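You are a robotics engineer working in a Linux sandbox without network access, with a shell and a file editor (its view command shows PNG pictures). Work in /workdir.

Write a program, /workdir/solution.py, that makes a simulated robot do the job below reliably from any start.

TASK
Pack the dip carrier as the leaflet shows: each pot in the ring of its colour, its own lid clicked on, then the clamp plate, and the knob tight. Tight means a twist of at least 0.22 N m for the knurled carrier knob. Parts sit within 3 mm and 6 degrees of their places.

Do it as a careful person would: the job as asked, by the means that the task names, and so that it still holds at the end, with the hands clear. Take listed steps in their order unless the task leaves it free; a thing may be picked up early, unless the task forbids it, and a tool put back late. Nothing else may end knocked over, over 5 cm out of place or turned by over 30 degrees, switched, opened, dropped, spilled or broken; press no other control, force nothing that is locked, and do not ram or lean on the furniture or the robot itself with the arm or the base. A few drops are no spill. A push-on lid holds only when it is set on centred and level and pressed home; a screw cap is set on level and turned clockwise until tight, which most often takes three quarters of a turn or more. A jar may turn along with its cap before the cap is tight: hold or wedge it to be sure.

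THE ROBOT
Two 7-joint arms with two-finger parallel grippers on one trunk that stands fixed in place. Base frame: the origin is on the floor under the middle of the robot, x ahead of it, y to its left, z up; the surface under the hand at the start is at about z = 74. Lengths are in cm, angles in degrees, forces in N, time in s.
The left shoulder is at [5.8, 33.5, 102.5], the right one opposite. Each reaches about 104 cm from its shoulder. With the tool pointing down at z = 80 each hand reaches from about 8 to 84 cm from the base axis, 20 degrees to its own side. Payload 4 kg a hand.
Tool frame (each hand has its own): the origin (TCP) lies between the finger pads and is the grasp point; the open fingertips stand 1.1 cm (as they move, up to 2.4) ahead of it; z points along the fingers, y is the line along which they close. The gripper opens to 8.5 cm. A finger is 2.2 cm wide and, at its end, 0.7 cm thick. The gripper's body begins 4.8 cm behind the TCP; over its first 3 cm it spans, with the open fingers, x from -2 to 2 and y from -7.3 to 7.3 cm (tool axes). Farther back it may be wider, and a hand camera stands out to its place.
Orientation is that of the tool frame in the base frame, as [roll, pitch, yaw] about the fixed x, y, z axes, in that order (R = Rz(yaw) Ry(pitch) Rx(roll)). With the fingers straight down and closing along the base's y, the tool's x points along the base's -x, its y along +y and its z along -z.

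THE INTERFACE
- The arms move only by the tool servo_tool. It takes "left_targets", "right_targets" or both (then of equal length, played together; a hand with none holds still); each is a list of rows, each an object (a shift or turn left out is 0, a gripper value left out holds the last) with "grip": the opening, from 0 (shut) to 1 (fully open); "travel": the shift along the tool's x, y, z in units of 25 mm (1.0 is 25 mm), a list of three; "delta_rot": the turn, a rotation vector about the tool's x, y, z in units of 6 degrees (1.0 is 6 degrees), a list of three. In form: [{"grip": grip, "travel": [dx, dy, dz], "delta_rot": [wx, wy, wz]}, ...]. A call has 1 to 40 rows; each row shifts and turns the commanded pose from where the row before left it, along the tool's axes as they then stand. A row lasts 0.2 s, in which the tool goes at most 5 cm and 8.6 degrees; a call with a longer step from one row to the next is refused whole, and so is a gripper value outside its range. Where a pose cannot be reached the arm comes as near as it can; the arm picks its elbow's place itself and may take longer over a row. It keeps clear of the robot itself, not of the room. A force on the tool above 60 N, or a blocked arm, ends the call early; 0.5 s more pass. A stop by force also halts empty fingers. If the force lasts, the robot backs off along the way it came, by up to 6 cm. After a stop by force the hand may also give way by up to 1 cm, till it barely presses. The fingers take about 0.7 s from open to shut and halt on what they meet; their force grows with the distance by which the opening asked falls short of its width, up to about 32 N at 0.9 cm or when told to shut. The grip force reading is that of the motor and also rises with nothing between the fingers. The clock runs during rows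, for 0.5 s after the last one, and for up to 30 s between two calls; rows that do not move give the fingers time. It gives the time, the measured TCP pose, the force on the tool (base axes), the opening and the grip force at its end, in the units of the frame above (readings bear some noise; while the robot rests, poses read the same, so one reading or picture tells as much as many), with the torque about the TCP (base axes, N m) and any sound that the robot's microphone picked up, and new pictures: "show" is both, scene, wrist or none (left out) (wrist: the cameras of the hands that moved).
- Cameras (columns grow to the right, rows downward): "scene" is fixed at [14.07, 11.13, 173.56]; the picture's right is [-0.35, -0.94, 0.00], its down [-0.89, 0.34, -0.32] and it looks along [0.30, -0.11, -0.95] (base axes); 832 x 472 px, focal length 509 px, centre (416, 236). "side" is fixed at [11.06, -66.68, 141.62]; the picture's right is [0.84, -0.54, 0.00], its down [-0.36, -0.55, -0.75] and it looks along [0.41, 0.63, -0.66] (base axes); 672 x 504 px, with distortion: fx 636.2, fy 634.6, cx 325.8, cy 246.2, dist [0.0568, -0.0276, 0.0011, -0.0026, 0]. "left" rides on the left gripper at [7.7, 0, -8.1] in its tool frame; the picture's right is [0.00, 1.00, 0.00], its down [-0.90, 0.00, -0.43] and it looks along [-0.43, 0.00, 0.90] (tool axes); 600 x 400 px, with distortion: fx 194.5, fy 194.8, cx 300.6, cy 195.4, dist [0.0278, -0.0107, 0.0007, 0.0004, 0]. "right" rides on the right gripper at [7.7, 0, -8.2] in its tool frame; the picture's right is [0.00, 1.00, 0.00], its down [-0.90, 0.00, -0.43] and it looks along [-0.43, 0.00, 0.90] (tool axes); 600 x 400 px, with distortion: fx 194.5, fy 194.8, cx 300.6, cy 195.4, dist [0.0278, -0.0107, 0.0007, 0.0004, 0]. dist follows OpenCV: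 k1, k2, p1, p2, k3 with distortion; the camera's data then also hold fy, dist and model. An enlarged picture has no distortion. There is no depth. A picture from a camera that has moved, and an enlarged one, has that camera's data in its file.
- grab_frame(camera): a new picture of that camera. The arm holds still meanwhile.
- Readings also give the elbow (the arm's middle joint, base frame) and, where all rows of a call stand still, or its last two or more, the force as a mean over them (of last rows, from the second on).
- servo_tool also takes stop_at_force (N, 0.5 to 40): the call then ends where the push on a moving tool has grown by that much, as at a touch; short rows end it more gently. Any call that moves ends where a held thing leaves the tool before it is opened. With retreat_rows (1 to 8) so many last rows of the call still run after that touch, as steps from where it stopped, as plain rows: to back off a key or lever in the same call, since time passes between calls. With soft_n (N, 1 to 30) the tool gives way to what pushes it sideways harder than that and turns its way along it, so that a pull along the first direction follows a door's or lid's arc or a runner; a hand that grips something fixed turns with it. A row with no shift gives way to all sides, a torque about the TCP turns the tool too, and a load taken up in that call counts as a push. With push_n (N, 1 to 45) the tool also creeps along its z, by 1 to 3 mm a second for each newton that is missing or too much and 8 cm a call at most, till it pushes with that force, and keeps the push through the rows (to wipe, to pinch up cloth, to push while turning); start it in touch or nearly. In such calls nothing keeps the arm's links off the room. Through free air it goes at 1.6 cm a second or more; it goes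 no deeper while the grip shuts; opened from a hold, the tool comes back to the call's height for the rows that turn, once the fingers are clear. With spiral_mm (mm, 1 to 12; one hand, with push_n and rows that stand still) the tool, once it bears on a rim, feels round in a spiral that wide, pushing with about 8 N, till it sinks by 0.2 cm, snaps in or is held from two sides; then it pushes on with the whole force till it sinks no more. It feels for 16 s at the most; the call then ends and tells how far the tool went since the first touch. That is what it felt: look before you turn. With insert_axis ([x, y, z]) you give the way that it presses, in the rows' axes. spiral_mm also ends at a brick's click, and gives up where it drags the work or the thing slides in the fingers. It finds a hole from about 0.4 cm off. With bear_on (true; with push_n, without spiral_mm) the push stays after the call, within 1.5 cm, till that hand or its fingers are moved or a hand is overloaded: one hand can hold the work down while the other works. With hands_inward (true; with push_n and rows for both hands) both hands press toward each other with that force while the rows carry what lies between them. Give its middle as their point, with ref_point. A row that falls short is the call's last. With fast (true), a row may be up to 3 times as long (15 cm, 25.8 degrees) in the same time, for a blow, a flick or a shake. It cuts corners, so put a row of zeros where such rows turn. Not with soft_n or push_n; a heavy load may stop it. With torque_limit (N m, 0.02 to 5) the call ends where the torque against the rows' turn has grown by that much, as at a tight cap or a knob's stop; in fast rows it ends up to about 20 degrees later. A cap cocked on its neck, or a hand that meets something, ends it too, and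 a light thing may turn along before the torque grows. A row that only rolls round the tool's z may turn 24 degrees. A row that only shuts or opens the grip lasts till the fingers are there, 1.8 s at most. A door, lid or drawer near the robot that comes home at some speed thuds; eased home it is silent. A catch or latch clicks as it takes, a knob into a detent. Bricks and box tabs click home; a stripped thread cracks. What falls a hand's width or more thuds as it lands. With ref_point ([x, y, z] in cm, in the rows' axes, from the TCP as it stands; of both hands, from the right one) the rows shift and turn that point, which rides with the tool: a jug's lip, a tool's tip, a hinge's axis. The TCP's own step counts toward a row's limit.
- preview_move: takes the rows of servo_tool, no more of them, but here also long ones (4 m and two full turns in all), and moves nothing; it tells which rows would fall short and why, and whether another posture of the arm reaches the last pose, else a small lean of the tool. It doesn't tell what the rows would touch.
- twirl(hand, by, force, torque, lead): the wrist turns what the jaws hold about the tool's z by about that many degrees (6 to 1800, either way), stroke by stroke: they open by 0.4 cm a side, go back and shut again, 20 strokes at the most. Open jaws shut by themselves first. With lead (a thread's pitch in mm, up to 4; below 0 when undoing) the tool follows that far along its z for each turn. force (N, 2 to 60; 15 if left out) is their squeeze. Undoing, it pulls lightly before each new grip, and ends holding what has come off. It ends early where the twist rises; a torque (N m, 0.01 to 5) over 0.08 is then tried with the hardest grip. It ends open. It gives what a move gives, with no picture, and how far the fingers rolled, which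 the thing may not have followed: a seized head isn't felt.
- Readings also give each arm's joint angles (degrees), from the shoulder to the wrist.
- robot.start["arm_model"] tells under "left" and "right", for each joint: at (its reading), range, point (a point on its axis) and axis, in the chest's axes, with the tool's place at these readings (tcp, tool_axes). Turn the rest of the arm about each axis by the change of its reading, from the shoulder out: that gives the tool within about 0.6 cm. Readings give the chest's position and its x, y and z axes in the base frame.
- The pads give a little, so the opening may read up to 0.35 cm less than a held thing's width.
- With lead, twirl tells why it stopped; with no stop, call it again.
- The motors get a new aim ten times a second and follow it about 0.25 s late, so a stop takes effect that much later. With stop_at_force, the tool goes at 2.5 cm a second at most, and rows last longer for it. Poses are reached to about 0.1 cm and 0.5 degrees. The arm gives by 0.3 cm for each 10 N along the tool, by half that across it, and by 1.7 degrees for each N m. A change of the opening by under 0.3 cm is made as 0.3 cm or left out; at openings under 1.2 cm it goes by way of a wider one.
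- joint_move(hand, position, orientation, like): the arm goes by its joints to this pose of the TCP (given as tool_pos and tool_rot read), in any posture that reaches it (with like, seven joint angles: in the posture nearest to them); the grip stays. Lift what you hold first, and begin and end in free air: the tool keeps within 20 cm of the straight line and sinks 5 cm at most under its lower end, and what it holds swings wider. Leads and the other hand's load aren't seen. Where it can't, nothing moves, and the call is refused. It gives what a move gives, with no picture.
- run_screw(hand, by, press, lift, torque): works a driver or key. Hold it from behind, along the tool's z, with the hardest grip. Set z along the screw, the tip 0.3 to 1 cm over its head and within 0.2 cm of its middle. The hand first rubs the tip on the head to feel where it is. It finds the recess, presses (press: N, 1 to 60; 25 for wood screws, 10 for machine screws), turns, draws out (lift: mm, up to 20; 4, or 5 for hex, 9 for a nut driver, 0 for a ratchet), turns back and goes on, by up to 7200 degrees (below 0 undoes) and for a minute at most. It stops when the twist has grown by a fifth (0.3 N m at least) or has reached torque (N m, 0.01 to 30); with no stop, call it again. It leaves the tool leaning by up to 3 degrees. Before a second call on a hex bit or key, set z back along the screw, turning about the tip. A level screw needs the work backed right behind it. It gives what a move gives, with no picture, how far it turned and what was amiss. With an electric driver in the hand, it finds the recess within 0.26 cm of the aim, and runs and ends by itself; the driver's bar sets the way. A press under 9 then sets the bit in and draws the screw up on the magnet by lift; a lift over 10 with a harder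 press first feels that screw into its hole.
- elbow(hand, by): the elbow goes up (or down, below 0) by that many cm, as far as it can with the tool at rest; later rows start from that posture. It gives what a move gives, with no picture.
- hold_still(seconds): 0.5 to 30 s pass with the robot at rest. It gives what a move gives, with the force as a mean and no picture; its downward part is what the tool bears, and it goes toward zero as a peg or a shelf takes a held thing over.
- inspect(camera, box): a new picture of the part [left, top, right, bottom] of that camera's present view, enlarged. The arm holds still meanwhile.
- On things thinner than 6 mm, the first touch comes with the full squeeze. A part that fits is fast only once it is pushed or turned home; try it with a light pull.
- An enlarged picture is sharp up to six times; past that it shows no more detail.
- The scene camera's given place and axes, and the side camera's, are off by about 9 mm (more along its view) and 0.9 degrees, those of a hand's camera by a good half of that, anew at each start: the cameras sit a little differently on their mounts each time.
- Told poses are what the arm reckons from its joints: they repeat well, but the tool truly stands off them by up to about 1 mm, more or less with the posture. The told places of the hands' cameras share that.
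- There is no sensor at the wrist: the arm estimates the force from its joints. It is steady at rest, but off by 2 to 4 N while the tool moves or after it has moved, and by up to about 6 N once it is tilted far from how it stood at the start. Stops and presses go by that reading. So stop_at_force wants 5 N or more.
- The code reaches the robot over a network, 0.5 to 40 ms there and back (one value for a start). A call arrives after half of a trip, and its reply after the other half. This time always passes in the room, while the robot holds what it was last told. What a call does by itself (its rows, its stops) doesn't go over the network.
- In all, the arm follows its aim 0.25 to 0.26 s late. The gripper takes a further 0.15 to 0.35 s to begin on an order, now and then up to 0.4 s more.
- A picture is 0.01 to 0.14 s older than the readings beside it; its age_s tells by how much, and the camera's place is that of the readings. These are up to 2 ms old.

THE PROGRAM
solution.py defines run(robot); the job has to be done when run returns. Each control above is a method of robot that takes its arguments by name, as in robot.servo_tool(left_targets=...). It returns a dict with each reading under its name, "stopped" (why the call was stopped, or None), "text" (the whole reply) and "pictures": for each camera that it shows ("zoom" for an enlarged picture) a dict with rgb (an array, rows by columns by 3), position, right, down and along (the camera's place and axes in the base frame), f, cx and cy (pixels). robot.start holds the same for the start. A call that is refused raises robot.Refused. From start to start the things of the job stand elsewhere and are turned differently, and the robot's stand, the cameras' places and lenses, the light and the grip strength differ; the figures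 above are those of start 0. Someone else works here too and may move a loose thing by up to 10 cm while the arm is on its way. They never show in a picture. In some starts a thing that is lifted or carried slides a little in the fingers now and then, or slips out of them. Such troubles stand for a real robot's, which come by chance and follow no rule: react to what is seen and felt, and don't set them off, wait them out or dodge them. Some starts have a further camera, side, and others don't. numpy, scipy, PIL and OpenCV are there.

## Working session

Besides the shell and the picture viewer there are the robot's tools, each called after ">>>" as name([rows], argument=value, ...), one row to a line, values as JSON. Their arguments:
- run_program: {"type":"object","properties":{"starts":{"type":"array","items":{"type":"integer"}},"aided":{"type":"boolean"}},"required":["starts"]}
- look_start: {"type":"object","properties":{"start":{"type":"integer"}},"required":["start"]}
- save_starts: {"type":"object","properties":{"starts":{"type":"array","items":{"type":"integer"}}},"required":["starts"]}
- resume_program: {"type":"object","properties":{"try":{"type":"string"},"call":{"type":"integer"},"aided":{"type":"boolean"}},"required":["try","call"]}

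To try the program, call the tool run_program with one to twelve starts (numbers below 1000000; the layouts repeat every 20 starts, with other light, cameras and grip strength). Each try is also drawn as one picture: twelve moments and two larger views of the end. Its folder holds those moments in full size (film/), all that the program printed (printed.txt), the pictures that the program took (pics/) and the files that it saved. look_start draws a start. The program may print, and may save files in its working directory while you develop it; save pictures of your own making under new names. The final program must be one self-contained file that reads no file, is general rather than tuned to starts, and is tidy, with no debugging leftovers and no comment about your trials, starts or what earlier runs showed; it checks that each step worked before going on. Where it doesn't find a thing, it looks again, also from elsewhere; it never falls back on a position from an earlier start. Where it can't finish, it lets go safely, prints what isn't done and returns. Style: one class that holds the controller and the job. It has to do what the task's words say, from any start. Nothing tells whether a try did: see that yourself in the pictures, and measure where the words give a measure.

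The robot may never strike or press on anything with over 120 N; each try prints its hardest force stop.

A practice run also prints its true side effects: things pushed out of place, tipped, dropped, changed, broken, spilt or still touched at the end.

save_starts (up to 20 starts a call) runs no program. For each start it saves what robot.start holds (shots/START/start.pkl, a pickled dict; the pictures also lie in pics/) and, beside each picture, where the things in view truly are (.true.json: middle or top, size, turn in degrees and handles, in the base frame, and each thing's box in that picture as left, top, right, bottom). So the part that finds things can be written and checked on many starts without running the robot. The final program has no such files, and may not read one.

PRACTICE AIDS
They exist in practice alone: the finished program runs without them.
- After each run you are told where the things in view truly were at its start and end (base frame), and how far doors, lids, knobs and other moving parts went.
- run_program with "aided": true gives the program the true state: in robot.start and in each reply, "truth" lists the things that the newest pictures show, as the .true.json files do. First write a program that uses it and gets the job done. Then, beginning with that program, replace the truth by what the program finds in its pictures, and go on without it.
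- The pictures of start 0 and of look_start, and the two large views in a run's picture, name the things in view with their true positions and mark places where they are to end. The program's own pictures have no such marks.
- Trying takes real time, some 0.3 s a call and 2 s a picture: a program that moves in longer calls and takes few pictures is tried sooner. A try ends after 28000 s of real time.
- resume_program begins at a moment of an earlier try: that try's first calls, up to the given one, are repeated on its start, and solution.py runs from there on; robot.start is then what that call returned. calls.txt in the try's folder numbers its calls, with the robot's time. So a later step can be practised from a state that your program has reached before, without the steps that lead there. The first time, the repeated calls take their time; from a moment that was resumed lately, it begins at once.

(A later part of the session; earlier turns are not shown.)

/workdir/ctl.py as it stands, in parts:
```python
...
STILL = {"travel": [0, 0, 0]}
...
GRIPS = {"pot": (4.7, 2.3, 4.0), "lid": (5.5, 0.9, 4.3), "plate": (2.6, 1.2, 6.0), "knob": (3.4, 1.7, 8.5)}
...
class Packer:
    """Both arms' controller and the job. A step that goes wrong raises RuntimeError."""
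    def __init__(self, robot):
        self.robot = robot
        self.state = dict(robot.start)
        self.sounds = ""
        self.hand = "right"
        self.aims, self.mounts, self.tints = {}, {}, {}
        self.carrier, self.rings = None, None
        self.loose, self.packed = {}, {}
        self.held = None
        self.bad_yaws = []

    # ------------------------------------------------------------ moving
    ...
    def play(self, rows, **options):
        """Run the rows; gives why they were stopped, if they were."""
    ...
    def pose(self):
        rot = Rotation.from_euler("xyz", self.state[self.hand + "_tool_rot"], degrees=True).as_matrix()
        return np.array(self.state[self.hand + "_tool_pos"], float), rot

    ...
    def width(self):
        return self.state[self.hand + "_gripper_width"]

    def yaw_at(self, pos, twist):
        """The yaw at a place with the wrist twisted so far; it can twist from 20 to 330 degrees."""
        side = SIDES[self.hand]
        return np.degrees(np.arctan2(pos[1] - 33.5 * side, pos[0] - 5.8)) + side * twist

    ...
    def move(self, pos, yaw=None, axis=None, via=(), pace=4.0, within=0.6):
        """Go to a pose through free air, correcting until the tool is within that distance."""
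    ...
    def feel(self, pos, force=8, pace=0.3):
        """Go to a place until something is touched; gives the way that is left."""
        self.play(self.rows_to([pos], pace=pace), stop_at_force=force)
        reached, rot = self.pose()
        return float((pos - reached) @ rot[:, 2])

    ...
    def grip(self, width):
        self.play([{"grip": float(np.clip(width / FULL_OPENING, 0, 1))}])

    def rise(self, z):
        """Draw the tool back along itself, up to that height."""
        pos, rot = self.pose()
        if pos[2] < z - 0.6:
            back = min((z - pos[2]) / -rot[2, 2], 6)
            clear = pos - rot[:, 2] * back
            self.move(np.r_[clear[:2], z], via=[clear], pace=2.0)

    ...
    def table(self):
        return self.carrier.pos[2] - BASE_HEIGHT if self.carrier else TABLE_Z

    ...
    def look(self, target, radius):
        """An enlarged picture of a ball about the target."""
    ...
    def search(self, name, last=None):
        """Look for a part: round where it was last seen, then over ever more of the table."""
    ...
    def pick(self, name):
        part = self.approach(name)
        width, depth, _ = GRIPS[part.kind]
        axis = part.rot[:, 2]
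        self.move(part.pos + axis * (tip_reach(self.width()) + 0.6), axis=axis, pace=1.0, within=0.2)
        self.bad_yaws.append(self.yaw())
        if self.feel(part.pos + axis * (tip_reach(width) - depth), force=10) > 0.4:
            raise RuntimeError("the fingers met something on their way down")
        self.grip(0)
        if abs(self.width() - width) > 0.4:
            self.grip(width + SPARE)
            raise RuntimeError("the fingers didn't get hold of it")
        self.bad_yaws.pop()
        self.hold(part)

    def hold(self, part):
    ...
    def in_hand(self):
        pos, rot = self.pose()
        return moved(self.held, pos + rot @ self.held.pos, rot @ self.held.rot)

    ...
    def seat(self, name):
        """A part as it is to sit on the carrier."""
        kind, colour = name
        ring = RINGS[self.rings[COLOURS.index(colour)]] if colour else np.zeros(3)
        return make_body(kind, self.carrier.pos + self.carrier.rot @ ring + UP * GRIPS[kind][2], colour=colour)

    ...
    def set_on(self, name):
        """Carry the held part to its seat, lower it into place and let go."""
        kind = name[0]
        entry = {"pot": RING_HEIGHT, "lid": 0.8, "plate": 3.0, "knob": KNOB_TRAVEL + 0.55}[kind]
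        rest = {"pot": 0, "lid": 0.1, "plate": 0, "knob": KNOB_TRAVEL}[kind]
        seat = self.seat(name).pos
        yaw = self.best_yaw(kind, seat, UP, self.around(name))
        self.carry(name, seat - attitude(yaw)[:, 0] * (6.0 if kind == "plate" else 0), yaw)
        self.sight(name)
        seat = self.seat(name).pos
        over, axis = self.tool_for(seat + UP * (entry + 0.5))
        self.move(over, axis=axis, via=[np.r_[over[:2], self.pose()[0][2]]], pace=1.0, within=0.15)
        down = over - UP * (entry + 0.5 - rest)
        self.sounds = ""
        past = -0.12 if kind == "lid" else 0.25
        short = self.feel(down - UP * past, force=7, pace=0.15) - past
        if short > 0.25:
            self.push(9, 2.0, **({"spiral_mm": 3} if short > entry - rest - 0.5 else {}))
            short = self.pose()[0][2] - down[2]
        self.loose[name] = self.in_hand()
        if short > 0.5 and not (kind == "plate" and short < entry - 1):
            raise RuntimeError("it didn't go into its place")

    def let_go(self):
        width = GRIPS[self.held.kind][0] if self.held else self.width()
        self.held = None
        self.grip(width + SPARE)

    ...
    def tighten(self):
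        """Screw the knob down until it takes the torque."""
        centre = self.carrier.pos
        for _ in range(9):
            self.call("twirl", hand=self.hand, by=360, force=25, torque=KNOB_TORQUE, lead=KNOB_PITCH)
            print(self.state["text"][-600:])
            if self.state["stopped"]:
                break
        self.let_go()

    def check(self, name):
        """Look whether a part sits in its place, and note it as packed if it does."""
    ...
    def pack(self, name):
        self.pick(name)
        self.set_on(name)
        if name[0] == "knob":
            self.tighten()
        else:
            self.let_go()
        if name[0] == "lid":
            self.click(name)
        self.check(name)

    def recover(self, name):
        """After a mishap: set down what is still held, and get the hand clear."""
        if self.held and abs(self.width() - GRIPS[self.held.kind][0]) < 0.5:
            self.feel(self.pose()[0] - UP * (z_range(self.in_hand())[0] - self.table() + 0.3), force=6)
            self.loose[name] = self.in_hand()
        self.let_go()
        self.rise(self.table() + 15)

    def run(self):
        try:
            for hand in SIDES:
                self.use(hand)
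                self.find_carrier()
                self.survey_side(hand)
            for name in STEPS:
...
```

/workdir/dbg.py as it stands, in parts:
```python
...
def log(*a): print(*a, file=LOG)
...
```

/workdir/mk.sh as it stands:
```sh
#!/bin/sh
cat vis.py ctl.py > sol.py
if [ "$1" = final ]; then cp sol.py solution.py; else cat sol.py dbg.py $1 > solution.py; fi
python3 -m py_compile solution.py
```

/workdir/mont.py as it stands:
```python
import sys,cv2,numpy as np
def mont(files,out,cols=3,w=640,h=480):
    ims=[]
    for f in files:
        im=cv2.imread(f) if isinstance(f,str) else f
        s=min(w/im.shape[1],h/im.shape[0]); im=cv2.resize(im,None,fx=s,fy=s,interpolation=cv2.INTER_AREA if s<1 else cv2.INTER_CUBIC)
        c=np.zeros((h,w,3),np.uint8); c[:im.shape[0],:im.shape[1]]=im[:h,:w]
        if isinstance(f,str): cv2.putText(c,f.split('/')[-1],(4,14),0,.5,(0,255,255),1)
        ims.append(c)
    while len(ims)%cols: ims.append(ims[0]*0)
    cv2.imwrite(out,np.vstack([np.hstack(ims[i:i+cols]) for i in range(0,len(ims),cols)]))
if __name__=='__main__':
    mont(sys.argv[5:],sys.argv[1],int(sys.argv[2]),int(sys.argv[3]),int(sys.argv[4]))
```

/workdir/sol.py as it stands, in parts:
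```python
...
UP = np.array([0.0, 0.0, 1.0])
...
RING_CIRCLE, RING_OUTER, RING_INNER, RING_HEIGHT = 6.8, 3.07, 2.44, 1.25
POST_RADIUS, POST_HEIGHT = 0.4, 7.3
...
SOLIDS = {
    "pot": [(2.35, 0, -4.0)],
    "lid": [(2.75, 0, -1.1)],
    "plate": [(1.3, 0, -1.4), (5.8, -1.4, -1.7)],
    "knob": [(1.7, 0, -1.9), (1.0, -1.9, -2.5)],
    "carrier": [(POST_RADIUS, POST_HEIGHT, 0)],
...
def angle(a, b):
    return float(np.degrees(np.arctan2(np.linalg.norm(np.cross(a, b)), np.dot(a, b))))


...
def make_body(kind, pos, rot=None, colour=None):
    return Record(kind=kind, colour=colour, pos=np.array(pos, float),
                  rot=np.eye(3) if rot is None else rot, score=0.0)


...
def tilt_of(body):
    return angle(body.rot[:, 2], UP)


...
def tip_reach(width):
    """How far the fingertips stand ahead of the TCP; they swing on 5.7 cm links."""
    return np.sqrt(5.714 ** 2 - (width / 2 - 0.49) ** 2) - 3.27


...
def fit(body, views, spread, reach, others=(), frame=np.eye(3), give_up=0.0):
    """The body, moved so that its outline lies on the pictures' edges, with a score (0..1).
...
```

```bash
cd /workdir && cat dbg.py r1.py lg.sh pv.py; ls; ls runs
```

```text
# ================================================================ practice wrapper
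import pickle, time, traceback
np.set_printoptions(precision=2, suppress=True, linewidth=200)
LOG = open('log.txt', 'w', buffering=1)
def log(*a): print(*a, file=LOG)
def show(b): return 'None' if b is None else f'{b.colour or ""} {b.kind} {b.pos} t{tilt_of(b):.1f} s{b.score:.2f}'
DBG = Record(n=0, calls=0, depth=0, quiet=0)
_fit = fit
def fit(body, views, *a, **k):
    r = _fit(body, views, *a, **k)
    if not DBG.quiet: log('      fit', show(r), 'd', r.pos - body.pos, 'pics', [v.n for v in views])
    return r
def _quiet(f):
    def g(*a, **k):
        DBG.quiet += 1
        try: r = f(*a, **k)
        finally: DBG.quiet -= 1
        if f.__name__ == 'spot_parts':
            for b in r: log('      spot', show(b))
        if f.__name__ == 'calibrate' and r: log('      cal', r[0], r[1].pos)
        return r
    return g
spot_parts = _quiet(spot_parts); calibrate = _quiet(calibrate)
class Spy:
    def __init__(s, robot): s.r = robot; s.start = robot.start; s.Refused = robot.Refused; s.p = None
    def __getattr__(s, name):
        def f(**k):
            r = getattr(s.r, name)(**k); DBG.calls += 1
            if name == 'inspect': s.pic = r['pictures']['zoom']; return r
            h = s.p.hand; rows = k.get(h + '_targets', [])
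            log(f'    #{DBG.calls} {name[:5]} {h[0]} n{len(rows)}', {a: b for a, b in k.items() if 'targets' not in a and a != 'hand'} or '', 'g%.2f' % rows[0]['grip'] if rows and 'grip' in rows[0] else '',
                't', r.get('time_s'), r.get(h + '_tool_pos'), r.get(h + '_tool_rot'), 'F', r.get(h + '_force'), 'Mz', r.get(h + '_moment', [0] * 3)[2], 'w', r.get(h + '_gripper_width'), 'j7', r.get(h + '_joint angles', [0] * 7)[6], 'ez', r.get(h + '_elbow', [0] * 3)[2],
                ('e', np.array(r[h + '_tool_pos']) - s.p.aims[h][0])[1] if h in s.p.aims else '', (r.get('stopped') or '')[:70], {a: b for a, b in r.items() if not a.startswith(('left', 'right', 'chest', 'stopped')) and a not in ('text', 'pictures', 'time_s', 'stopped', 'truth')} or '')
            return r
        return f
def _trace(name):
    f = getattr(Packer, name)
    def g(self, *a, **k):
        log(f'> {name}', *[x for x in a if isinstance(x, (str, tuple))], f'(after call {DBG.calls})')
        if name == 'pack': pickle.dump({k: v for k, v in self.__dict__.items() if k not in ('robot', 'state')}, open(f'state{DBG.calls}.pkl', 'wb'))
        try: return f(self, *a, **k)
        except RuntimeError as e:
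            log(f'!! {name}: {e}'); raise
    setattr(Packer, name, g)
for _n in 'find_carrier survey search pack carry sight click tighten check recover'.split():
    if hasattr(Packer, _n): _trace(_n)
_look = Packer.look
def look(self, target, radius):
    v = _look(self, target, radius); DBG.n += 1; v.n = DBG.n
    p = dict(self.robot.pic); p['rgb'] = cv2.imencode('.png', p['rgb'])[1]
    p.update(tool=self.pose(), hand=self.hand, width=self.width(), mount=self.mounts.get(self.hand, np.zeros(6)))
    pickle.dump(p, open(f'v{DBG.n:03d}.pkl', 'wb')); log(f'    look {DBG.n}', v.rgb.shape, 'grain %.3f' % v.grain)
    return v
Packer.look = look
def run(robot):
    spy = Spy(robot); p = Packer(spy); spy.p = p; t = time.time()
    try: MAIN(p)
    except Exception: traceback.print_exc(file=LOG); print(traceback.format_exc()[-600:])
    print('calls', DBG.calls, 'pics', DBG.n, 'sim', p.state['time_s'], 'real %.0f' % (time.time() - t))
def MAIN(p): p.run()
def resume(p, path):
    p.__dict__.update(pickle.load(open('/workdir/runs/' + path, 'rb'))); p.__dict__.setdefault('aims', {})
def MAIN(p):
    resume(p,'013_start0/'+sorted(__import__('os').listdir('/workdir/runs/013_start0'),key=lambda n:not n.startswith('state15'))[0])
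    c=np.array([43.42,.94,75.6]); z=p.pose()[0][2]; mid=p.yaw_at(c,180); log(p.hand,p.width())
    for i in range(14):
        p.held=None; p.grip(3.4+1.0)
        v=p.look(c+UP*8,3); fit(make_body('knob',c+UP*8.8),[v],(.3,.3,.5,0,0,0),.5)
        p.move(np.r_[c[:2],z],mid+110,UP,within=.3)
        p.grip(0)
        if i<8:
            st=p.play([{"delta_rot":[0,0,2]}]*19+[STILL],torque_limit=.3); p.aims.clear()
        else:
            ms=[]
            for k in range(19):
                p.play([{"delta_rot":[0,0,1]}]*2+[STILL]*2); p.aims.clear(); ms.append(p.state['right_moment'][2])
            log('MZ',np.array(ms),p.sounds); print(np.array(ms),p.sounds)
        z-=228/360*.125*(i<9)
        if i==11: break
    p.grip(4.8); p.park()
#!/bin/sh
# compact log view: lg.sh run 'from' 'to'
sed -n "/$2/,/$3/p" runs/$1/log.txt | sed -e 's/ j7 [-0-9.]* ez [0-9.]*//' -e "s/'stop_at_force'/saf/" -e 's/servo //' -e 's/stopped in row \([0-9]*\) ([a-z]* hand): the force.*/STOP\1/' -e 's/, /,/g' -e 's/^ *//' | grep -v '^look' | cut -c1-200
import sys,pickle,cv2,numpy as np
from mont import mont
def loadv(d,n):
    p=pickle.load(open(f'{d}/v{n:03d}.pkl','rb')); p['rgb']=cv2.imdecode(p['rgb'],1); return p
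def view(S,d,n):
    p=loadv(d,n); return S.make_view(p,p['mount'],p['tool'],p['width'])
if __name__=='__main__':
    d=sys.argv[1]; ims=[]
    for n in sys.argv[2:]:
        im=loadv(d,int(n))['rgb'][...,::-1]; im=(255*(im/255.)**.7).astype(np.uint8).copy(); cv2.putText(im,n,(4,20),0,.7,(0,255,255),2); ims.append(im)
    mont(ims,'v/s.png',min(3,len(ims)),600,400)
__pycache__
all.txt
cal.pkl
cal0.pkl
ctl.py
dbg.py
ds.py
e1.py
e10.py
e2.py
e3.py
e4.py
e5.py
e6.py
e7.py
e8.py
e9.py
f1.py
f2.py
fit0.py
lg.sh
lib.py
mk.sh
mont.py
pics
pv.py
r1.py
res.pkl
runs
shots
sol.py
solution.py
start0
t1.py
t2.py
t3.py
t4.py
t5.py
t6.py
v
vis.py
x0.pkl
x1.pkl
002_start0
003_start0
004_start0
005_start0
006_start0
007_start1
007_start13
007_start14
007_start17
007_start7
007_start9
008_start0
009_start0
010_start0
011_start0
012_start0
013_start0
014_start0
```

View /workdir/start0/pics/000_scene.png

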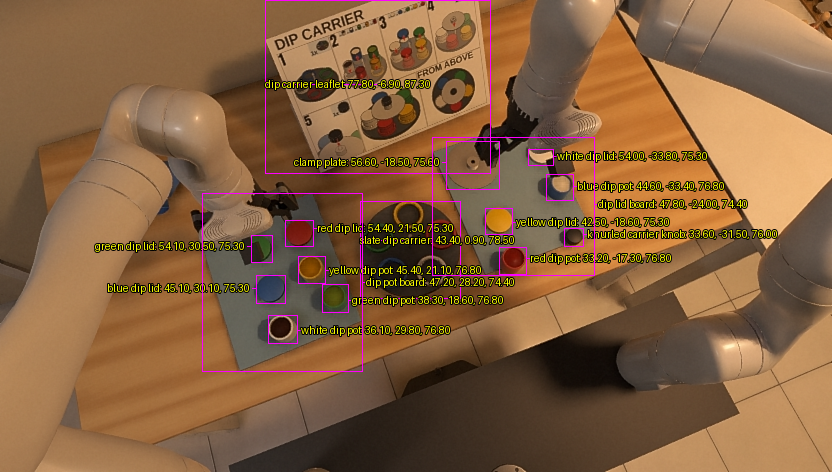

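```bash
cd /workdir && ./lg.sh 012_start0 'pack (.knob' 'zzzz' | head -70; cat runs/012_start0/printed.txt | tail -30; nproc; free -g
```

```text
> pack ('knob',None) (after call 155)
#156 r n11   t 520.4 [33.88,-32.42,88.86] [180.0,0.0,104.2] F [0.5,0.0,-0.5] Mz 0.13 w 4.0 [ 0.02  0.   -0.19]  
#157 r n1  g0.56 t 521.5 [33.89,-32.41,88.86] [-179.9,0.0,104.2] F [0.5,-0.1,-0.5] Mz 0.13 w 4.8 [ 0.03  0.01 -0.19]  
fit  knob [ 33.64 -31.45  77.27] t0.2 s0.72 d [0.02 0.   0.  ] pics [25]
fit  knob [ 33.63 -31.46  77.26] t0.0 s0.72 d [-0.01 -0.01 -0.01] pics [25]
#159 r n4   t 523.0 [33.63,-31.42,84.09] [-179.9,0.0,104.2] F [0.0,-1.3,1.1] Mz -0.05 w 4.8 [-0.    0.04 -0.17]  
#160 r n8 {saf: 10}  t 525.1 [33.69,-31.44,80.5] [-179.9,0.0,104.2] F [1.8,-0.7,0.4] Mz 0.05 w 4.8 [ 0.06  0.02 -0.18]  
#161 r n1   t 525.9 [33.69,-31.45,80.51] [-179.9,0.0,104.2] F [1.6,-0.7,0.6] Mz 0.05 w 4.8 [ 0.06  0.01 -0.17]  
fit  knob [ 33.64 -31.45  77.27] t0.3 s0.80 d [0.01 0.01 0.  ] pics [25,26]
fit  knob [ 33.63 -31.45  77.27] t0.0 s0.80 d [-0. -0.  0.] pics [25,26]
#163 r n3   t 527.1 [33.63,-31.39,79.8] [-179.9,0.0,104.2] F [1.2,-2.0,0.2] Mz 0.05 w 4.8 [-0.    0.06 -0.19]  
#164 r n3   t 528.2 [33.74,-31.43,80.0] [180.0,0.1,104.2] F [1.1,-2.1,0.5] Mz -0.01 w 4.8 [0.11 0.02 0.01]  
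#165 r n8 {saf: 10}  t 530.4 [33.68,-31.45,77.93] [-179.9,0.0,104.2] F [1.1,-0.8,0.4] Mz 0.06 w 4.8 [0.05 0.   0.04]  
#166 r n1  g0.00 t 531.5 [33.67,-31.46,77.93] [-179.9,0.0,104.2] F [1.1,-0.9,0.6] Mz 0.08 w 3.35 [ 0.04 -0.01  0.04]  
> carry ('knob',None) (after call 166)
#167 r n12   t 534.5 [33.67,-31.51,87.44] [-179.9,0.0,104.2] F [1.7,-0.9,0.2] Mz 0.06 w 3.35 [ 0.   -0.05  0.03]  
#168 r n19   t 538.8 [43.38,0.87,87.45] [-180.0,-0.1,142.3] F [-1.4,-1.7,0.9] Mz 0.05 w 3.35 [-0.06 -0.07  0.04]  
> sight ('knob',None) (after call 168)
fit  knob [43.47  0.84 86.74] t0.6 s0.77 d [ 0.12 -0.02 -0.05] pics [27]
fit  plate [43.44  0.92 81.58] t0.1 s0.78 d [ 0.01 -0.02  0.  ] pics [27]
#170 r n3   t 540.1 [43.32,0.91,86.74] [-180.0,-0.1,142.3] F [-0.1,-2.0,1.1] Mz 0.18 w 3.35 [-0.03 -0.05  0.09]  
#171 r n9 {saf: 7}  t 542.4 [43.38,0.9,85.46] [-180.0,-0.1,142.3] F [1.4,-1.3,-0.4] Mz 0.07 w 3.35 [ 0.03 -0.06  0.11]  
#172 twirl r n0 {'by': 360,'force': 25,'torque': 0.32,'lead': 1.25}  t 565.6 [43.39,0.9,85.38] [179.9,-0.2,-37.8] F [1.1,-0.7,1.6] Mz 0.17 w 5.05 [ 0.04 -0.06  0.03]  {'fingers rolled': 360.0,'strokes
['time_s: 565.6','fingers rolled: 360.0','strokes: 3']
#173 twirl r n0 {'by': 360,'force': 25,'torque': 0.32,'lead': 1.25}  t 600.8 [43.39,0.9,85.34] [179.8,-0.1,-37.7] F [0.4,-0.8,-0.6] Mz 0.04 w 5.05   {'fingers rolled': 360.0,'strokes': 4}
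['time_s: 600.8','fingers rolled: 360.0','strokes: 4']
#174 twirl r n0 {'by': 360,'force': 25,'torque': 0.32,'lead': 1.25}  t 634.7 [43.36,0.95,85.27] [179.4,0.0,-37.8] F [-0.1,-2.2,-0.1] Mz -0.04 w 5.05   {'fingers rolled': 360.0,'strokes': 4}
['time_s: 634.7','fingers rolled: 360.0','strokes: 4']
#175 twirl r n0 {'by': 360,'force': 25,'torque': 0.32,'lead': 1.25}  t 668.7 [43.38,0.95,85.18] [179.0,-0.1,-38.0] F [0.3,-1.7,-0.3] Mz 0.05 w 5.0   {'fingers rolled': 360.0,'strokes': 4}
['time_s: 668.7','fingers rolled: 360.0','strokes: 4']
#176 twirl r n0 {'by': 360,'force': 25,'torque': 0.32,'lead': 1.25}  t 703.0 [43.39,0.98,85.18] [177.8,-0.6,-38.0] F [0.4,-1.3,-0.4] Mz 0.08 w 5.0   {'fingers rolled': 360.0,'strokes': 4}
['time_s: 703.0','fingers rolled: 360.0','strokes: 4']
#177 twirl r n0 {'by': 360,'force': 25,'torque': 0.32,'lead': 1.25}  t 737.1 [43.43,0.96,85.14] [177.5,-0.3,-38.0] F [-0.2,-0.9,0.1] Mz 0.03 w 4.92   {'fingers rolled': 360.0,'strokes': 4}
['time_s: 737.1','fingers rolled: 360.0','strokes: 4']
#178 twirl r n0 {'by': 360,'force': 25,'torque': 0.32,'lead': 1.25}  t 746.2 [43.4,1.0,85.12] [-178.3,-2.1,-157.3] F [0.8,-0.8,0.6] Mz 0.45 w 3.35  it has come off its thread and is still held {'finge
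['time_s: 746.2','fingers rolled: 120.0','strokes: 2','stopped: it has come off its thread and is still held']
#179 r n1  g0.56 t 747.5 [43.4,1.0,85.12] [-178.3,-2.1,-158.1] F [0.2,-1.0,0.5] Mz -0.07 w 4.85   
> check ('knob',None) (after call 179)
#180 r n6   t 749.3 [43.56,1.21,92.15] [-178.4,-2.1,-158.1] F [-0.9,-1.8,1.2] Mz -0.04 w 4.85 [ 0.02 -0.04  0.  ]  
fit  knob [43.39  0.9  84.03] t0.2 s0.92 d [-0.05 -0.03 -0.12] pics [28]
#182 r n16   t 753.1 [37.93,-42.04,100.05] [-180.0,-0.1,105.3] F [-1.4,-0.8,0.2] Mz -0.05 w 4.85 [-0.07 -0.04  0.  ]  
calls 182 pics 28 sim 753.1 real 421
2
               total        used        free      shared  buff/cache   available
Mem:               3           0           3           0           0           3
Swap:              0           0           0
```

```bash
cd /workdir && cp ctl.py ctl_v1.py && python3 - <<'EOF'
import re
s=open('ctl.py').read()
def rep(a,b):
    global s
    assert s.count(a)==1,(a,s.count(a))
    s=s.replace(a,b)
def repdef(name,new):
    global s
    m=re.search(r'    def %s\(self.*?(?=\n    def |\n    # ---|\n\ndef )'%name,s,re.S)
    s=s[:m.start()]+new.strip('\n')+'\n'+s[m.end():]
rep("        self.held = None\n        self.bad_yaws = []\n","        self.held, self.taken_at = None, None\n        self.bad_yaws = []\n")
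rep("        self.bad_yaws.pop()\n","        self.bad_yaws.pop()\n        self.taken_at = (self.pose()[0], self.yaw(), axis)\n")
repdef('carry','''
    def carry(self, goal, yaw):
        """Lift the held part upright and carry it over the goal: above the pots and round the post."""
        part, centre = self.in_hand(), self.carrier.pos
        ends = [complex(*(p - centre)[:2]) for p in (part.pos, goal)]
        s = np.linspace(0, 1, 25)
        way = ends[0] + s * (ends[1] - ends[0])
        round_post = part.colour and min(map(abs, ends)) > RING_CIRCLE - 1.5
        if round_post and np.abs(way).min() < min(map(abs, ends)) - 0.5:
            radii = abs(ends[0]) + (abs(ends[1]) - abs(ends[0])) * s
            way = radii * np.exp(1j * (np.angle(ends[0]) + s * np.angle(ends[1] / ends[0])))
        floor = (GRIPS["lid"][2] if round_post else POST_HEIGHT) + 1.3
        way = centre + np.column_stack([way.real, way.imag, 0 * s + floor - SOLIDS[part.kind][-1][2] + self.held.pos[2]])
        pos = self.pose()[0]
        if tilt_of(part) > 4:
            self.move(pos + UP * 2.2, axis=UP, pace=0.5)
        self.move(np.r_[pos[:2], max(way[0, 2], pos[2])], pace=1.0)
        self.move(way[-1], yaw, UP, via=way[1:-1], pace=2.0)
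''')
rep("self.carry(name, seat","self.carry(seat")
repdef('recover','''
    def recover(self, name):
        """After a mishap: put back what is still held, and get the hand clear."""
        if self.held and abs(self.width() - GRIPS[self.held.kind][0]) < 0.5:
            pos, yaw, axis = self.taken_at
            self.carry(pos, yaw)
            self.move(pos + UP * 2.5, pace=1.0)
            self.move(pos + UP * 1.5, axis=axis, pace=1.0)
            self.feel(pos - UP * 0.3, force=6, pace=0.2)
        if self.held:
            self.loose[name] = self.in_hand()
        self.let_go()
        self.rise(self.table() + 15)
''')
rep("        self.loose[name] = self.in_hand()\n        if short > 0.5","        if short > 0.5")
rep("""            raise RuntimeError("it didn't go into its place")
""","""            raise RuntimeError("it didn't go into its place")
        self.loose[name] = self.in_hand()
        self.let_go()
""")
rep("""        else:
            self.let_go()
        if name[0] == "lid":""","""        if name[0] == "lid":""")
rep("""        if self.held:
            self.loose[name] = self.in_hand()
        self.let_go()""","""            self.loose[name] = self.in_hand()
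        self.let_go()""")
open('ctl.py','w').write(s)
EOF
cat > r2.py <<'EOF'
def tighten(self):
    log('> tighten')
    top=self.seat(('knob',None)).pos; mid=self.yaw_at(top,180); h=self.hand
    Mz=lambda: self.state[h+'_moment'][2]
    total=0; self.sounds=''
    for i in range(14):
        self.grip(4.4)
        v=self.look(top,3); k=fit(make_body('knob',top+UP*.3),[v],(.3,.3,.5,0,0,0),.5)
        self.move(top+UP*(max(0.75-total/360*.125,0)+tip_reach(3.4)-1.7),mid+110,UP,within=.3)
        self.grip(0)
        if i<8:
            st=self.play([{"delta_rot":[0,0,2]}]*19+[STILL],torque_limit=.3); self.aims.clear(); total+=228
            if st: print('early stop',i,st[:80])
        else:
            ms=[]; high=0
            for j in range(19):
                self.play([{"delta_rot":[0,0,1]}]*2+[STILL]*2); self.aims.clear(); ms.append(Mz()); total+=12
                high=high+1 if ms[-1]>.25 else 0
                if high>=6 or ms[-1]>.9 or self.sounds: break
            self.grip(4.4)
            print(i,'%.2f'%(k.pos[2]-top[2]),np.array(ms),'rel',Mz(),self.sounds,total)
            if j<18: break
    self.grip(4.8)
Packer.tighten=tighten
EOF
./mk.sh r2.py
```

```text
(no output)
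```

>>> run_program(starts=[1,2,3,4,5,6])

```text
start 1: the program ran to its end; ended at 767 s after 454 calls; force stops 0; side effects: none; picture: runs/015_start1/film.png
truly, at the start (base frame, cm): slate dip carrier middle [52.6, 1.1, 78.5], turned -91.0 degrees; red dip pot middle [37.0, -14.6, 76.6], turned -132.0 degrees; yellow dip pot middle [52.9, 19.0, 76.8], turned 86.0 degrees; green dip pot middle [41.8, 19.0, 76.8], turned 90.0 degrees; blue dip pot middle [60.8, -36.2, 76.8], turned 48.0 degrees; white dip pot middle [43.4, 28.2, 76.8], turned -46.0 degrees; clamp plate middle [61.6, -18.5, 75.6], turned 90.0 degrees; red dip lid middle [59.8, 19.0, 75.3], turned 90.0 degrees; yellow dip lid middle [50.0, -17.0, 75.3], turned 90.0 degrees; green dip lid middle [59.7, 31.7, 75.3], turned 8.0 degrees; blue dip lid middle [50.8, 28.0, 75.3], turned 90.0 degrees; white dip lid middle [39.1, -28.6, 75.3], turned 168.0 degrees; knurled carrier knob middle [47.3, -34.7, 76.0], turned 67.0 degrees; dip pot board middle [52.8, 26.0, 74.4], turned -90.0 degrees; dip lid board middle [52.8, -24.0, 74.4], turned -90.0 degrees; dip carrier leaflet middle [84.4, 2.1, 87.3], turned -79.0 degrees
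truly, at the end (base frame, cm): slate dip carrier middle [52.6, 1.0, 78.5], turned -92.0 degrees; red dip pot middle [45.9, 1.2, 77.6], turned 41.0 degrees; yellow dip pot middle [50.4, -5.3, 77.6], turned 82.0 degrees; green dip pot middle [58.0, -3.2, 77.6], turned 111.0 degrees; blue dip pot middle [58.3, 4.8, 77.6], turned 102.0 degrees; white dip pot middle [50.7, 7.5, 77.6], turned -64.0 degrees; clamp plate middle [52.5, 1.1, 80.7], turned 112.0 degrees; red dip lid middle [45.9, 1.2, 79.3], turned 26.0 degrees; yellow dip lid middle [50.4, -5.3, 79.4], turned 152.0 degrees; green dip lid middle [58.0, -3.2, 79.3], turned 64.0 degrees; blue dip lid middle [58.2, 4.8, 79.4], turned 53.0 degrees; white dip lid middle [50.7, 7.5, 79.3], turned -128.0 degrees; knurled carrier knob middle [52.6, 1.0, 82.8], turned 13.0 degrees; dip pot board middle [52.8, 26.0, 74.4], turned -90.0 degrees; dip lid board middle [52.8, -24.0, 74.4], turned -90.0 degrees
8 0.05 [ 0.17 -0.05  0.19  0.    0.11  0.07  0.12  0.12  0.15  0.22  0.16 -0.13  0.24  0.1   0.28  0.12 -0.03  0.19  0.11] rel -0.01  2052
9 -0.02 [-0.03  0.06  0.2   0.06  0.21  0.25  0.17  0.22  0.05  0.18  0.17  0.25  0.2   0.21  0.26  0.57  0.46  0.32  0.43] rel 0.16  2280
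10 -0.09 [ 0.21  0.46  0.45  0.2   0.47  0.18  0.08  0.41  0.35  0.5   0.42 -0.11  0.51  0.34  0.43  0.35] rel 0.04 popsnap 2472
the carrier is packed
calls 454 pics 82 sim 766.8 real 990

start 2: the program ran to its end; ended at 770 s after 485 calls; force stops 0; side effects: none; picture: runs/015_start2/film.png
truly, at the start (base frame, cm): slate dip carrier middle [51.7, 1.4, 78.5], turned -91.0 degrees; red dip pot middle [38.9, -18.3, 76.8], turned -91.0 degrees; yellow dip pot middle [48.9, 16.7, 76.8], turned -104.0 degrees; green dip pot middle [41.8, 19.0, 76.8], turned 90.0 degrees; blue dip pot middle [48.4, -25.0, 76.8], turned -89.0 degrees; white dip pot middle [42.2, 31.5, 76.8], turned -133.0 degrees; clamp plate middle [61.6, -18.3, 75.6], turned 92.0 degrees; red dip lid middle [62.2, 17.1, 75.3], turned -73.0 degrees; yellow dip lid middle [49.9, -17.2, 75.3], turned 92.0 degrees; green dip lid middle [59.8, 30.1, 75.3], turned 69.0 degrees; blue dip lid middle [51.0, 31.4, 75.3], turned -158.0 degrees; white dip lid middle [49.6, -35.0, 75.3], turned -16.0 degrees; knurled carrier knob middle [35.0, -28.7, 75.2], turned 167.0 degrees; dip pot board middle [52.8, 26.0, 74.4], turned -90.0 degrees; dip lid board middle [53.0, -24.1, 74.4], turned -88.0 degrees; dip carrier leaflet middle [83.0, 3.2, 87.3], turned -94.0 degrees
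truly, at the end (base frame, cm): slate dip carrier middle [51.6, 1.4, 78.5], turned -91.0 degrees; red dip pot middle [44.9, 1.5, 77.6], turned -39.0 degrees; yellow dip pot middle [49.4, -5.0, 77.6], turned -123.0 degrees; green dip pot middle [57.1, -2.7, 77.6], turned 137.0 degrees; blue dip pot middle [57.3, 5.2, 77.6], turned -46.0 degrees; white dip pot middle [49.8, 7.9, 77.6], turned -142.0 degrees; clamp plate middle [51.7, 1.4, 80.7], turned 115.0 degrees; red dip lid middle [44.9, 1.5, 79.3], turned -141.0 degrees; yellow dip lid middle [49.4, -5.0, 79.4], turned 153.0 degrees; green dip lid middle [57.1, -2.7, 79.3], turned 66.0 degrees; blue dip lid middle [57.3, 5.2, 79.3], turned -178.0 degrees; white dip lid middle [49.8, 7.9, 79.4], turned 54.0 degrees; knurled carrier knob middle [51.6, 1.4, 82.8], turned 99.0 degrees; dip pot board middle [52.8, 26.0, 74.4], turned -90.0 degrees; dip lid board middle [53.0, -24.1, 74.4], turned -88.0 degrees
early stop 4 stopped in row 4 (right hand): the torque grew by the amount asked; the commande
early stop 5 stopped in row 3 (right hand): the torque grew by the amount asked; the commande
8 0.15 [ 0.02  0.01  0.08 -0.15  0.01  0.11 -0.07 -0.07 -0.01  0.09  0.    0.03 -0.05  0.05  0.02  0.    0.03  0.02  0.03] rel 0.08  2052
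9 0.08 [-0.06 -0.11  0.   -0.06 -0.02  0.07 -0.17 -0.04 -0.05 -0.18 -0.02 -0.06 -0.04  0.01  0.11  0.04 -0.03  0.14  0.17] rel 0.07  2280
10 -0.00 [-0.01  0.    0.12 -0.02  0.07 -0.09  0.02 -0.12  0.13  0.08 -0.05  0.02  0.25 -0.19 -0.03  0.02  0.18  0.   -0.03] rel 0.21  2508
11 -0.09 [0.16 0.16 0.05 0.2  0.03 0.19 0.26 0.15 0.15 0.35 0.37 0.19 0.24 0.36 0.17 0.2  0.15 0.3  0.24] rel -0.02  2736
12 -0.14 [0.37] rel 0.03 pop 2748
the carrier is packed
calls 485 pics 84 sim 770.0 real 1013

start 3: the program ran to its end; ended at 69 s after 44 calls; force stops 0; side effects: none; picture: runs/015_start3/film.png
truly, at the start (base frame, cm): slate dip carrier middle [42.8, 1.0, 78.5], turned -90.0 degrees; red dip pot middle [28.9, -13.3, 76.8], turned 11.0 degrees; yellow dip pot middle [42.7, 15.4, 76.8], turned 85.0 degrees; green dip pot middle [31.8, 19.0, 76.8], turned 90.0 degrees; blue dip pot middle [32.8, -35.1, 76.8], turned 125.0 degrees; white dip pot middle [31.8, 26.1, 76.8], turned -61.0 degrees; clamp plate middle [51.6, -18.5, 75.6], turned 90.0 degrees; red dip lid middle [52.3, 18.3, 75.3], turned 57.0 degrees; yellow dip lid middle [40.0, -17.0, 75.3], turned 90.0 degrees; green dip lid middle [49.8, 28.0, 75.3], turned 90.0 degrees; blue dip lid middle [40.8, 28.0, 75.3], turned 90.0 degrees; white dip lid middle [24.0, -21.4, 74.5], turned -176.0 degrees; knurled carrier knob middle [53.1, -27.4, 76.0], turned 175.0 degrees; dip pot board middle [42.8, 26.0, 74.4], turned -90.0 degrees; dip lid board middle [42.8, -24.0, 74.4], turned -90.0 degrees; dip carrier leaflet middle [71.3, -2.8, 87.3], turned -85.0 degrees
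truly, at the end (base frame, cm): slate dip carrier middle [47.1, 0.0, 78.5], turned -88.0 degrees; red dip pot middle [28.9, -13.3, 76.8], turned 11.0 degrees; yellow dip pot middle [42.7, 15.4, 76.8], turned 85.0 degrees; green dip pot middle [31.8, 19.0, 76.8], turned 90.0 degrees; blue dip pot middle [32.8, -35.1, 76.8], turned 125.0 degrees; white dip pot middle [31.8, 26.1, 76.8], turned -61.0 degrees; clamp plate middle [51.6, -18.5, 75.6], turned 90.0 degrees; red dip lid middle [52.3, 18.3, 75.3], turned 57.0 degrees; yellow dip lid middle [40.0, -17.0, 75.3], turned 90.0 degrees; green dip lid middle [49.8, 28.0, 75.3], turned 90.0 degrees; blue dip lid middle [40.8, 28.0, 75.3], turned 90.0 degrees; white dip lid middle [24.0, -21.4, 74.5], turned -176.0 degrees; knurled carrier knob middle [53.1, -27.4, 76.0], turned 175.0 degrees; dip pot board middle [42.8, 26.0, 74.4], turned -90.0 degrees; dip lid board middle [42.8, -24.0, 74.4], turned -90.0 degrees; tea towel middle [71.7, 51.9, 76.2], its own corners [[73.0, 65.5, 74.1], [65.9, 51.3, 74.1], [79.4, 40.5, 74.1], [73.9, 48.9, 79.4]], 19% lying open
stopped: the arm can't reach its place
not done: white pot, blue pot, green pot, yellow pot, red pot, white lid, blue lid, green lid, yellow lid, red lid, plate, knob
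calls 44 pics 14 sim 69.5 real 69

start 4: the program ran to its end; ended at 736 s after 431 calls; force stops 0; side effects: none; picture: runs/015_start4/film.png
truly, at the start (base frame, cm): slate dip carrier middle [52.8, 1.0, 78.5], turned -90.0 degrees; red dip pot middle [44.1, -17.9, 76.8], turned -94.0 degrees; yellow dip pot middle [50.9, 16.0, 76.8], turned -150.0 degrees; green dip pot middle [43.2, 21.1, 76.8], turned -57.0 degrees; blue dip pot middle [44.0, -30.8, 76.8], turned 11.0 degrees; white dip pot middle [41.1, 28.2, 76.8], turned 88.0 degrees; clamp plate middle [62.3, -18.2, 75.6], turned 90.0 degrees; red dip lid middle [58.9, 18.7, 75.3], turned 88.0 degrees; yellow dip lid middle [50.8, -16.7, 75.3], turned 90.0 degrees; green dip lid middle [59.1, 27.7, 75.3], turned 88.0 degrees; blue dip lid middle [50.0, 30.8, 75.3], turned 166.0 degrees; white dip lid middle [55.5, -35.9, 75.3], turned 73.0 degrees; knurled carrier knob middle [34.2, -25.3, 75.2], turned 156.0 degrees; dip lid board middle [53.5, -23.7, 74.4], turned -90.0 degrees; dip pot board middle [52.1, 25.9, 74.4], turned -92.0 degrees
truly, at the end (base frame, cm): slate dip carrier middle [48.4, 0.3, 78.5], turned -92.0 degrees; red dip pot middle [41.6, 0.5, 77.6], turned -63.0 degrees; yellow dip pot middle [46.0, -6.0, 77.6], turned -173.0 degrees; green dip pot middle [53.7, -3.9, 77.6], turned -36.0 degrees; blue dip pot middle [54.0, 4.1, 77.6], turned 59.0 degrees; white dip pot middle [46.5, 6.9, 77.6], turned 86.0 degrees; clamp plate middle [48.4, 0.3, 80.7], turned 133.0 degrees; red dip lid middle [41.7, 0.5, 79.3], turned 25.0 degrees; yellow dip lid middle [46.0, -6.0, 79.3], turned 154.0 degrees; green dip lid middle [53.7, -3.9, 79.3], turned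 90.0 degrees; blue dip lid middle [54.0, 4.1, 79.3], turned 122.0 degrees; white dip lid middle [46.5, 6.9, 79.4], turned 74.0 degrees; knurled carrier knob middle [48.4, 0.3, 82.8], turned 90.0 degrees; dip pot board middle [52.1, 25.9, 74.4], turned -92.0 degrees; dip lid board middle [53.5, -23.7, 74.4], turned -90.0 degrees
8 0.10 [-0.11 -0.07  0.04  0.04  0.03  0.2  -0.14  0.06 -0.02  0.1  -0.01 -0.04  0.03 -0.05  0.21  0.01  0.03  0.11  0.  ] rel -0.02  2052
9 0.01 [ 0.06  0.11 -0.12  0.08  0.01 -0.04  0.02  0.02  0.04  0.06  0.07  0.15  0.06  0.23  0.28  0.14  0.11  0.06  0.15] rel -0.13 popsnap 2280
10 -0.05 [0.03] rel 0.0 popsnap 2292
the carrier is packed
calls 431 pics 82 sim 735.9 real 916

start 5: the program ran to its end; ended at 755 s after 457 calls; force stops 0; side effects: none; picture: runs/015_start5/film.png
truly, at the start (base frame, cm): slate dip carrier middle [45.5, 1.0, 78.5], turned -89.0 degrees; red dip pot middle [28.8, -16.4, 76.8], turned -144.0 degrees; yellow dip pot middle [42.1, 18.5, 76.8], turned -90.0 degrees; green dip pot middle [32.1, 22.7, 76.8], turned 166.0 degrees; blue dip pot middle [37.9, -33.0, 76.8], turned 4.0 degrees; white dip pot middle [30.8, 32.0, 76.8], turned -106.0 degrees; clamp plate middle [51.9, -18.3, 75.6], turned 90.0 degrees; red dip lid middle [49.8, 20.0, 75.3], turned 91.0 degrees; yellow dip lid middle [38.4, -14.0, 75.3], turned 1.0 degrees; green dip lid middle [50.3, 32.0, 75.3], turned 28.0 degrees; blue dip lid middle [40.8, 28.0, 75.3], turned -168.0 degrees; white dip lid middle [52.9, -41.9, 74.5], turned 69.0 degrees; knurled carrier knob middle [53.1, -29.4, 76.0], turned 175.0 degrees; dip lid board middle [43.1, -23.8, 74.4], turned -90.0 degrees; dip pot board middle [42.6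, 26.8, 74.4], turned -89.0 degrees; dip carrier leaflet middle [73.6, 1.0, 87.3], turned -84.0 degrees
truly, at the end (base frame, cm): slate dip carrier middle [45.5, 1.0, 78.5], turned -89.0 degrees; red dip pot middle [38.8, 0.8, 77.6], turned -89.0 degrees; yellow dip pot middle [43.6, -5.5, 77.6], turned -113.0 degrees; green dip pot middle [51.1, -3.0, 77.6], turned 169.0 degrees; blue dip pot middle [51.0, 5.0, 77.6], turned 58.0 degrees; white dip pot middle [43.3, 7.5, 77.6], turned -138.0 degrees; clamp plate middle [45.5, 1.0, 80.7], turned 108.0 degrees; red dip lid middle [38.8, 0.8, 79.3], turned 29.0 degrees; yellow dip lid middle [43.7, -5.5, 79.3], turned 62.0 degrees; green dip lid middle [51.1, -3.0, 79.3], turned 31.0 degrees; blue dip lid middle [51.0, 5.0, 79.3], turned 153.0 degrees; white dip lid middle [43.3, 7.5, 79.4], turned 151.0 degrees; knurled carrier knob middle [45.5, 1.0, 82.8], turned 111.0 degrees; dip pot board middle [42.6, 26.8, 74.4], turned -89.0 degrees; dip lid board middle [43.1, -23.8, 74.4], turned -90.0 degrees; tea towel middle [71.7, 51.9, 76.2], its own corners [[73.0, 65.5, 74.1], [65.9, 51.3, 74.1], [79.4, 40.5, 74.1], [73.9, 48.9, 79.4]], 19% lying open
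8 0.07 [0.12 0.08 0.11 0.21 0.15 0.   0.15 0.11 0.19 0.22 0.16 0.05 0.12 0.04 0.17 0.18 0.17 0.07 0.17] rel 0.13  2052
9 -0.01 [0.11 0.12 0.08 0.11 0.15 0.1  0.12 0.12 0.13 0.25 0.23 0.23 0.32 0.34 0.38 0.42 0.34 0.23 0.66] rel 0.21  2280
10 -0.06 [0.3  0.52 0.27 0.44 0.54 0.16 0.56 0.44 0.26 0.47 0.2  0.5  0.43 0.19 0.46 0.2  0.53 0.43 0.34] rel 0.19  2508
11 -0.09 [0.29 0.49 0.21 0.15 0.6  0.24 0.38 0.26 0.32 0.61 0.43 0.45] rel 0.15  2652
the carrier is packed
calls 457 pics 78 sim 754.6 real 996

start 6: the program ran to its end; ended at 641 s after 354 calls; force stops 0; side effects: none; picture: runs/015_start6/film.png
truly, at the start (base frame, cm): slate dip carrier middle [45.9, -3.6, 78.5], turned -92.0 degrees; red dip pot middle [31.7, -20.0, 76.5], turned -78.0 degrees; yellow dip pot middle [45.6, 15.5, 76.8], turned 93.0 degrees; green dip pot middle [36.6, 15.1, 76.8], turned 93.0 degrees; blue dip pot middle [51.3, -33.0, 76.8], turned -178.0 degrees; white dip pot middle [36.2, 24.1, 76.8], turned 93.0 degrees; clamp plate middle [56.6, -23.5, 75.6], turned 90.0 degrees; red dip lid middle [54.6, 15.9, 75.3], turned 93.0 degrees; yellow dip lid middle [61.5, -34.3, 75.3], turned -89.0 degrees; green dip lid middle [54.2, 24.9, 75.3], turned 93.0 degrees; blue dip lid middle [43.2, 23.6, 75.3], turned -160.0 degrees; white dip lid middle [43.6, -34.7, 75.3], turned -86.0 degrees; knurled carrier knob middle [56.8, -40.4, 76.0], turned -1.0 degrees; dip pot board middle [47.3, 22.6, 74.4], turned -87.0 degrees; dip lid board middle [47.8, -29.0, 74.4], turned -90.0 degrees; dip carrier leaflet middle [76.8, 1.4, 87.3], turned -85.0 degrees
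truly, at the end (base frame, cm): slate dip carrier middle [45.9, -3.6, 78.5], turned -92.0 degrees; red dip pot middle [31.7, -20.0, 76.5], turned -78.0 degrees; yellow dip pot middle [43.7, -10.1, 77.6], turned 68.0 degrees; green dip pot middle [51.4, -7.8, 77.6], turned 126.0 degrees; blue dip pot middle [51.6, 0.2, 77.6], turned -128.0 degrees; white dip pot middle [44.0, 2.9, 77.6], turned 96.0 degrees; clamp plate middle [56.6, -23.5, 75.6], turned 90.0 degrees; red dip lid middle [54.6, 15.9, 75.3], turned 93.0 degrees; yellow dip lid middle [61.5, -34.3, 75.3], turned -89.0 degrees; green dip lid middle [54.2, 24.9, 75.3], turned 93.0 degrees; blue dip lid middle [43.2, 23.6, 75.3], turned -160.0 degrees; white dip lid middle [43.6, -34.7, 75.3], turned -86.0 degrees; knurled carrier knob middle [56.8, -40.4, 76.0], turned -1.0 degrees; dip lid board middle [47.8, -29.0, 74.4], turned -90.0 degrees; dip pot board middle [47.3, 22.6, 74.4], turned -87.0 degrees
red pot: it wasn't seen well enough to take it
red pot: it wasn't seen well enough to take it
red pot: it wasn't seen well enough to take it
red pot: it wasn't seen well enough to take it
not done: red pot, white lid, blue lid, green lid, yellow lid, red lid, plate, knob
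calls 354 pics 98 sim 641.1 real 637
```

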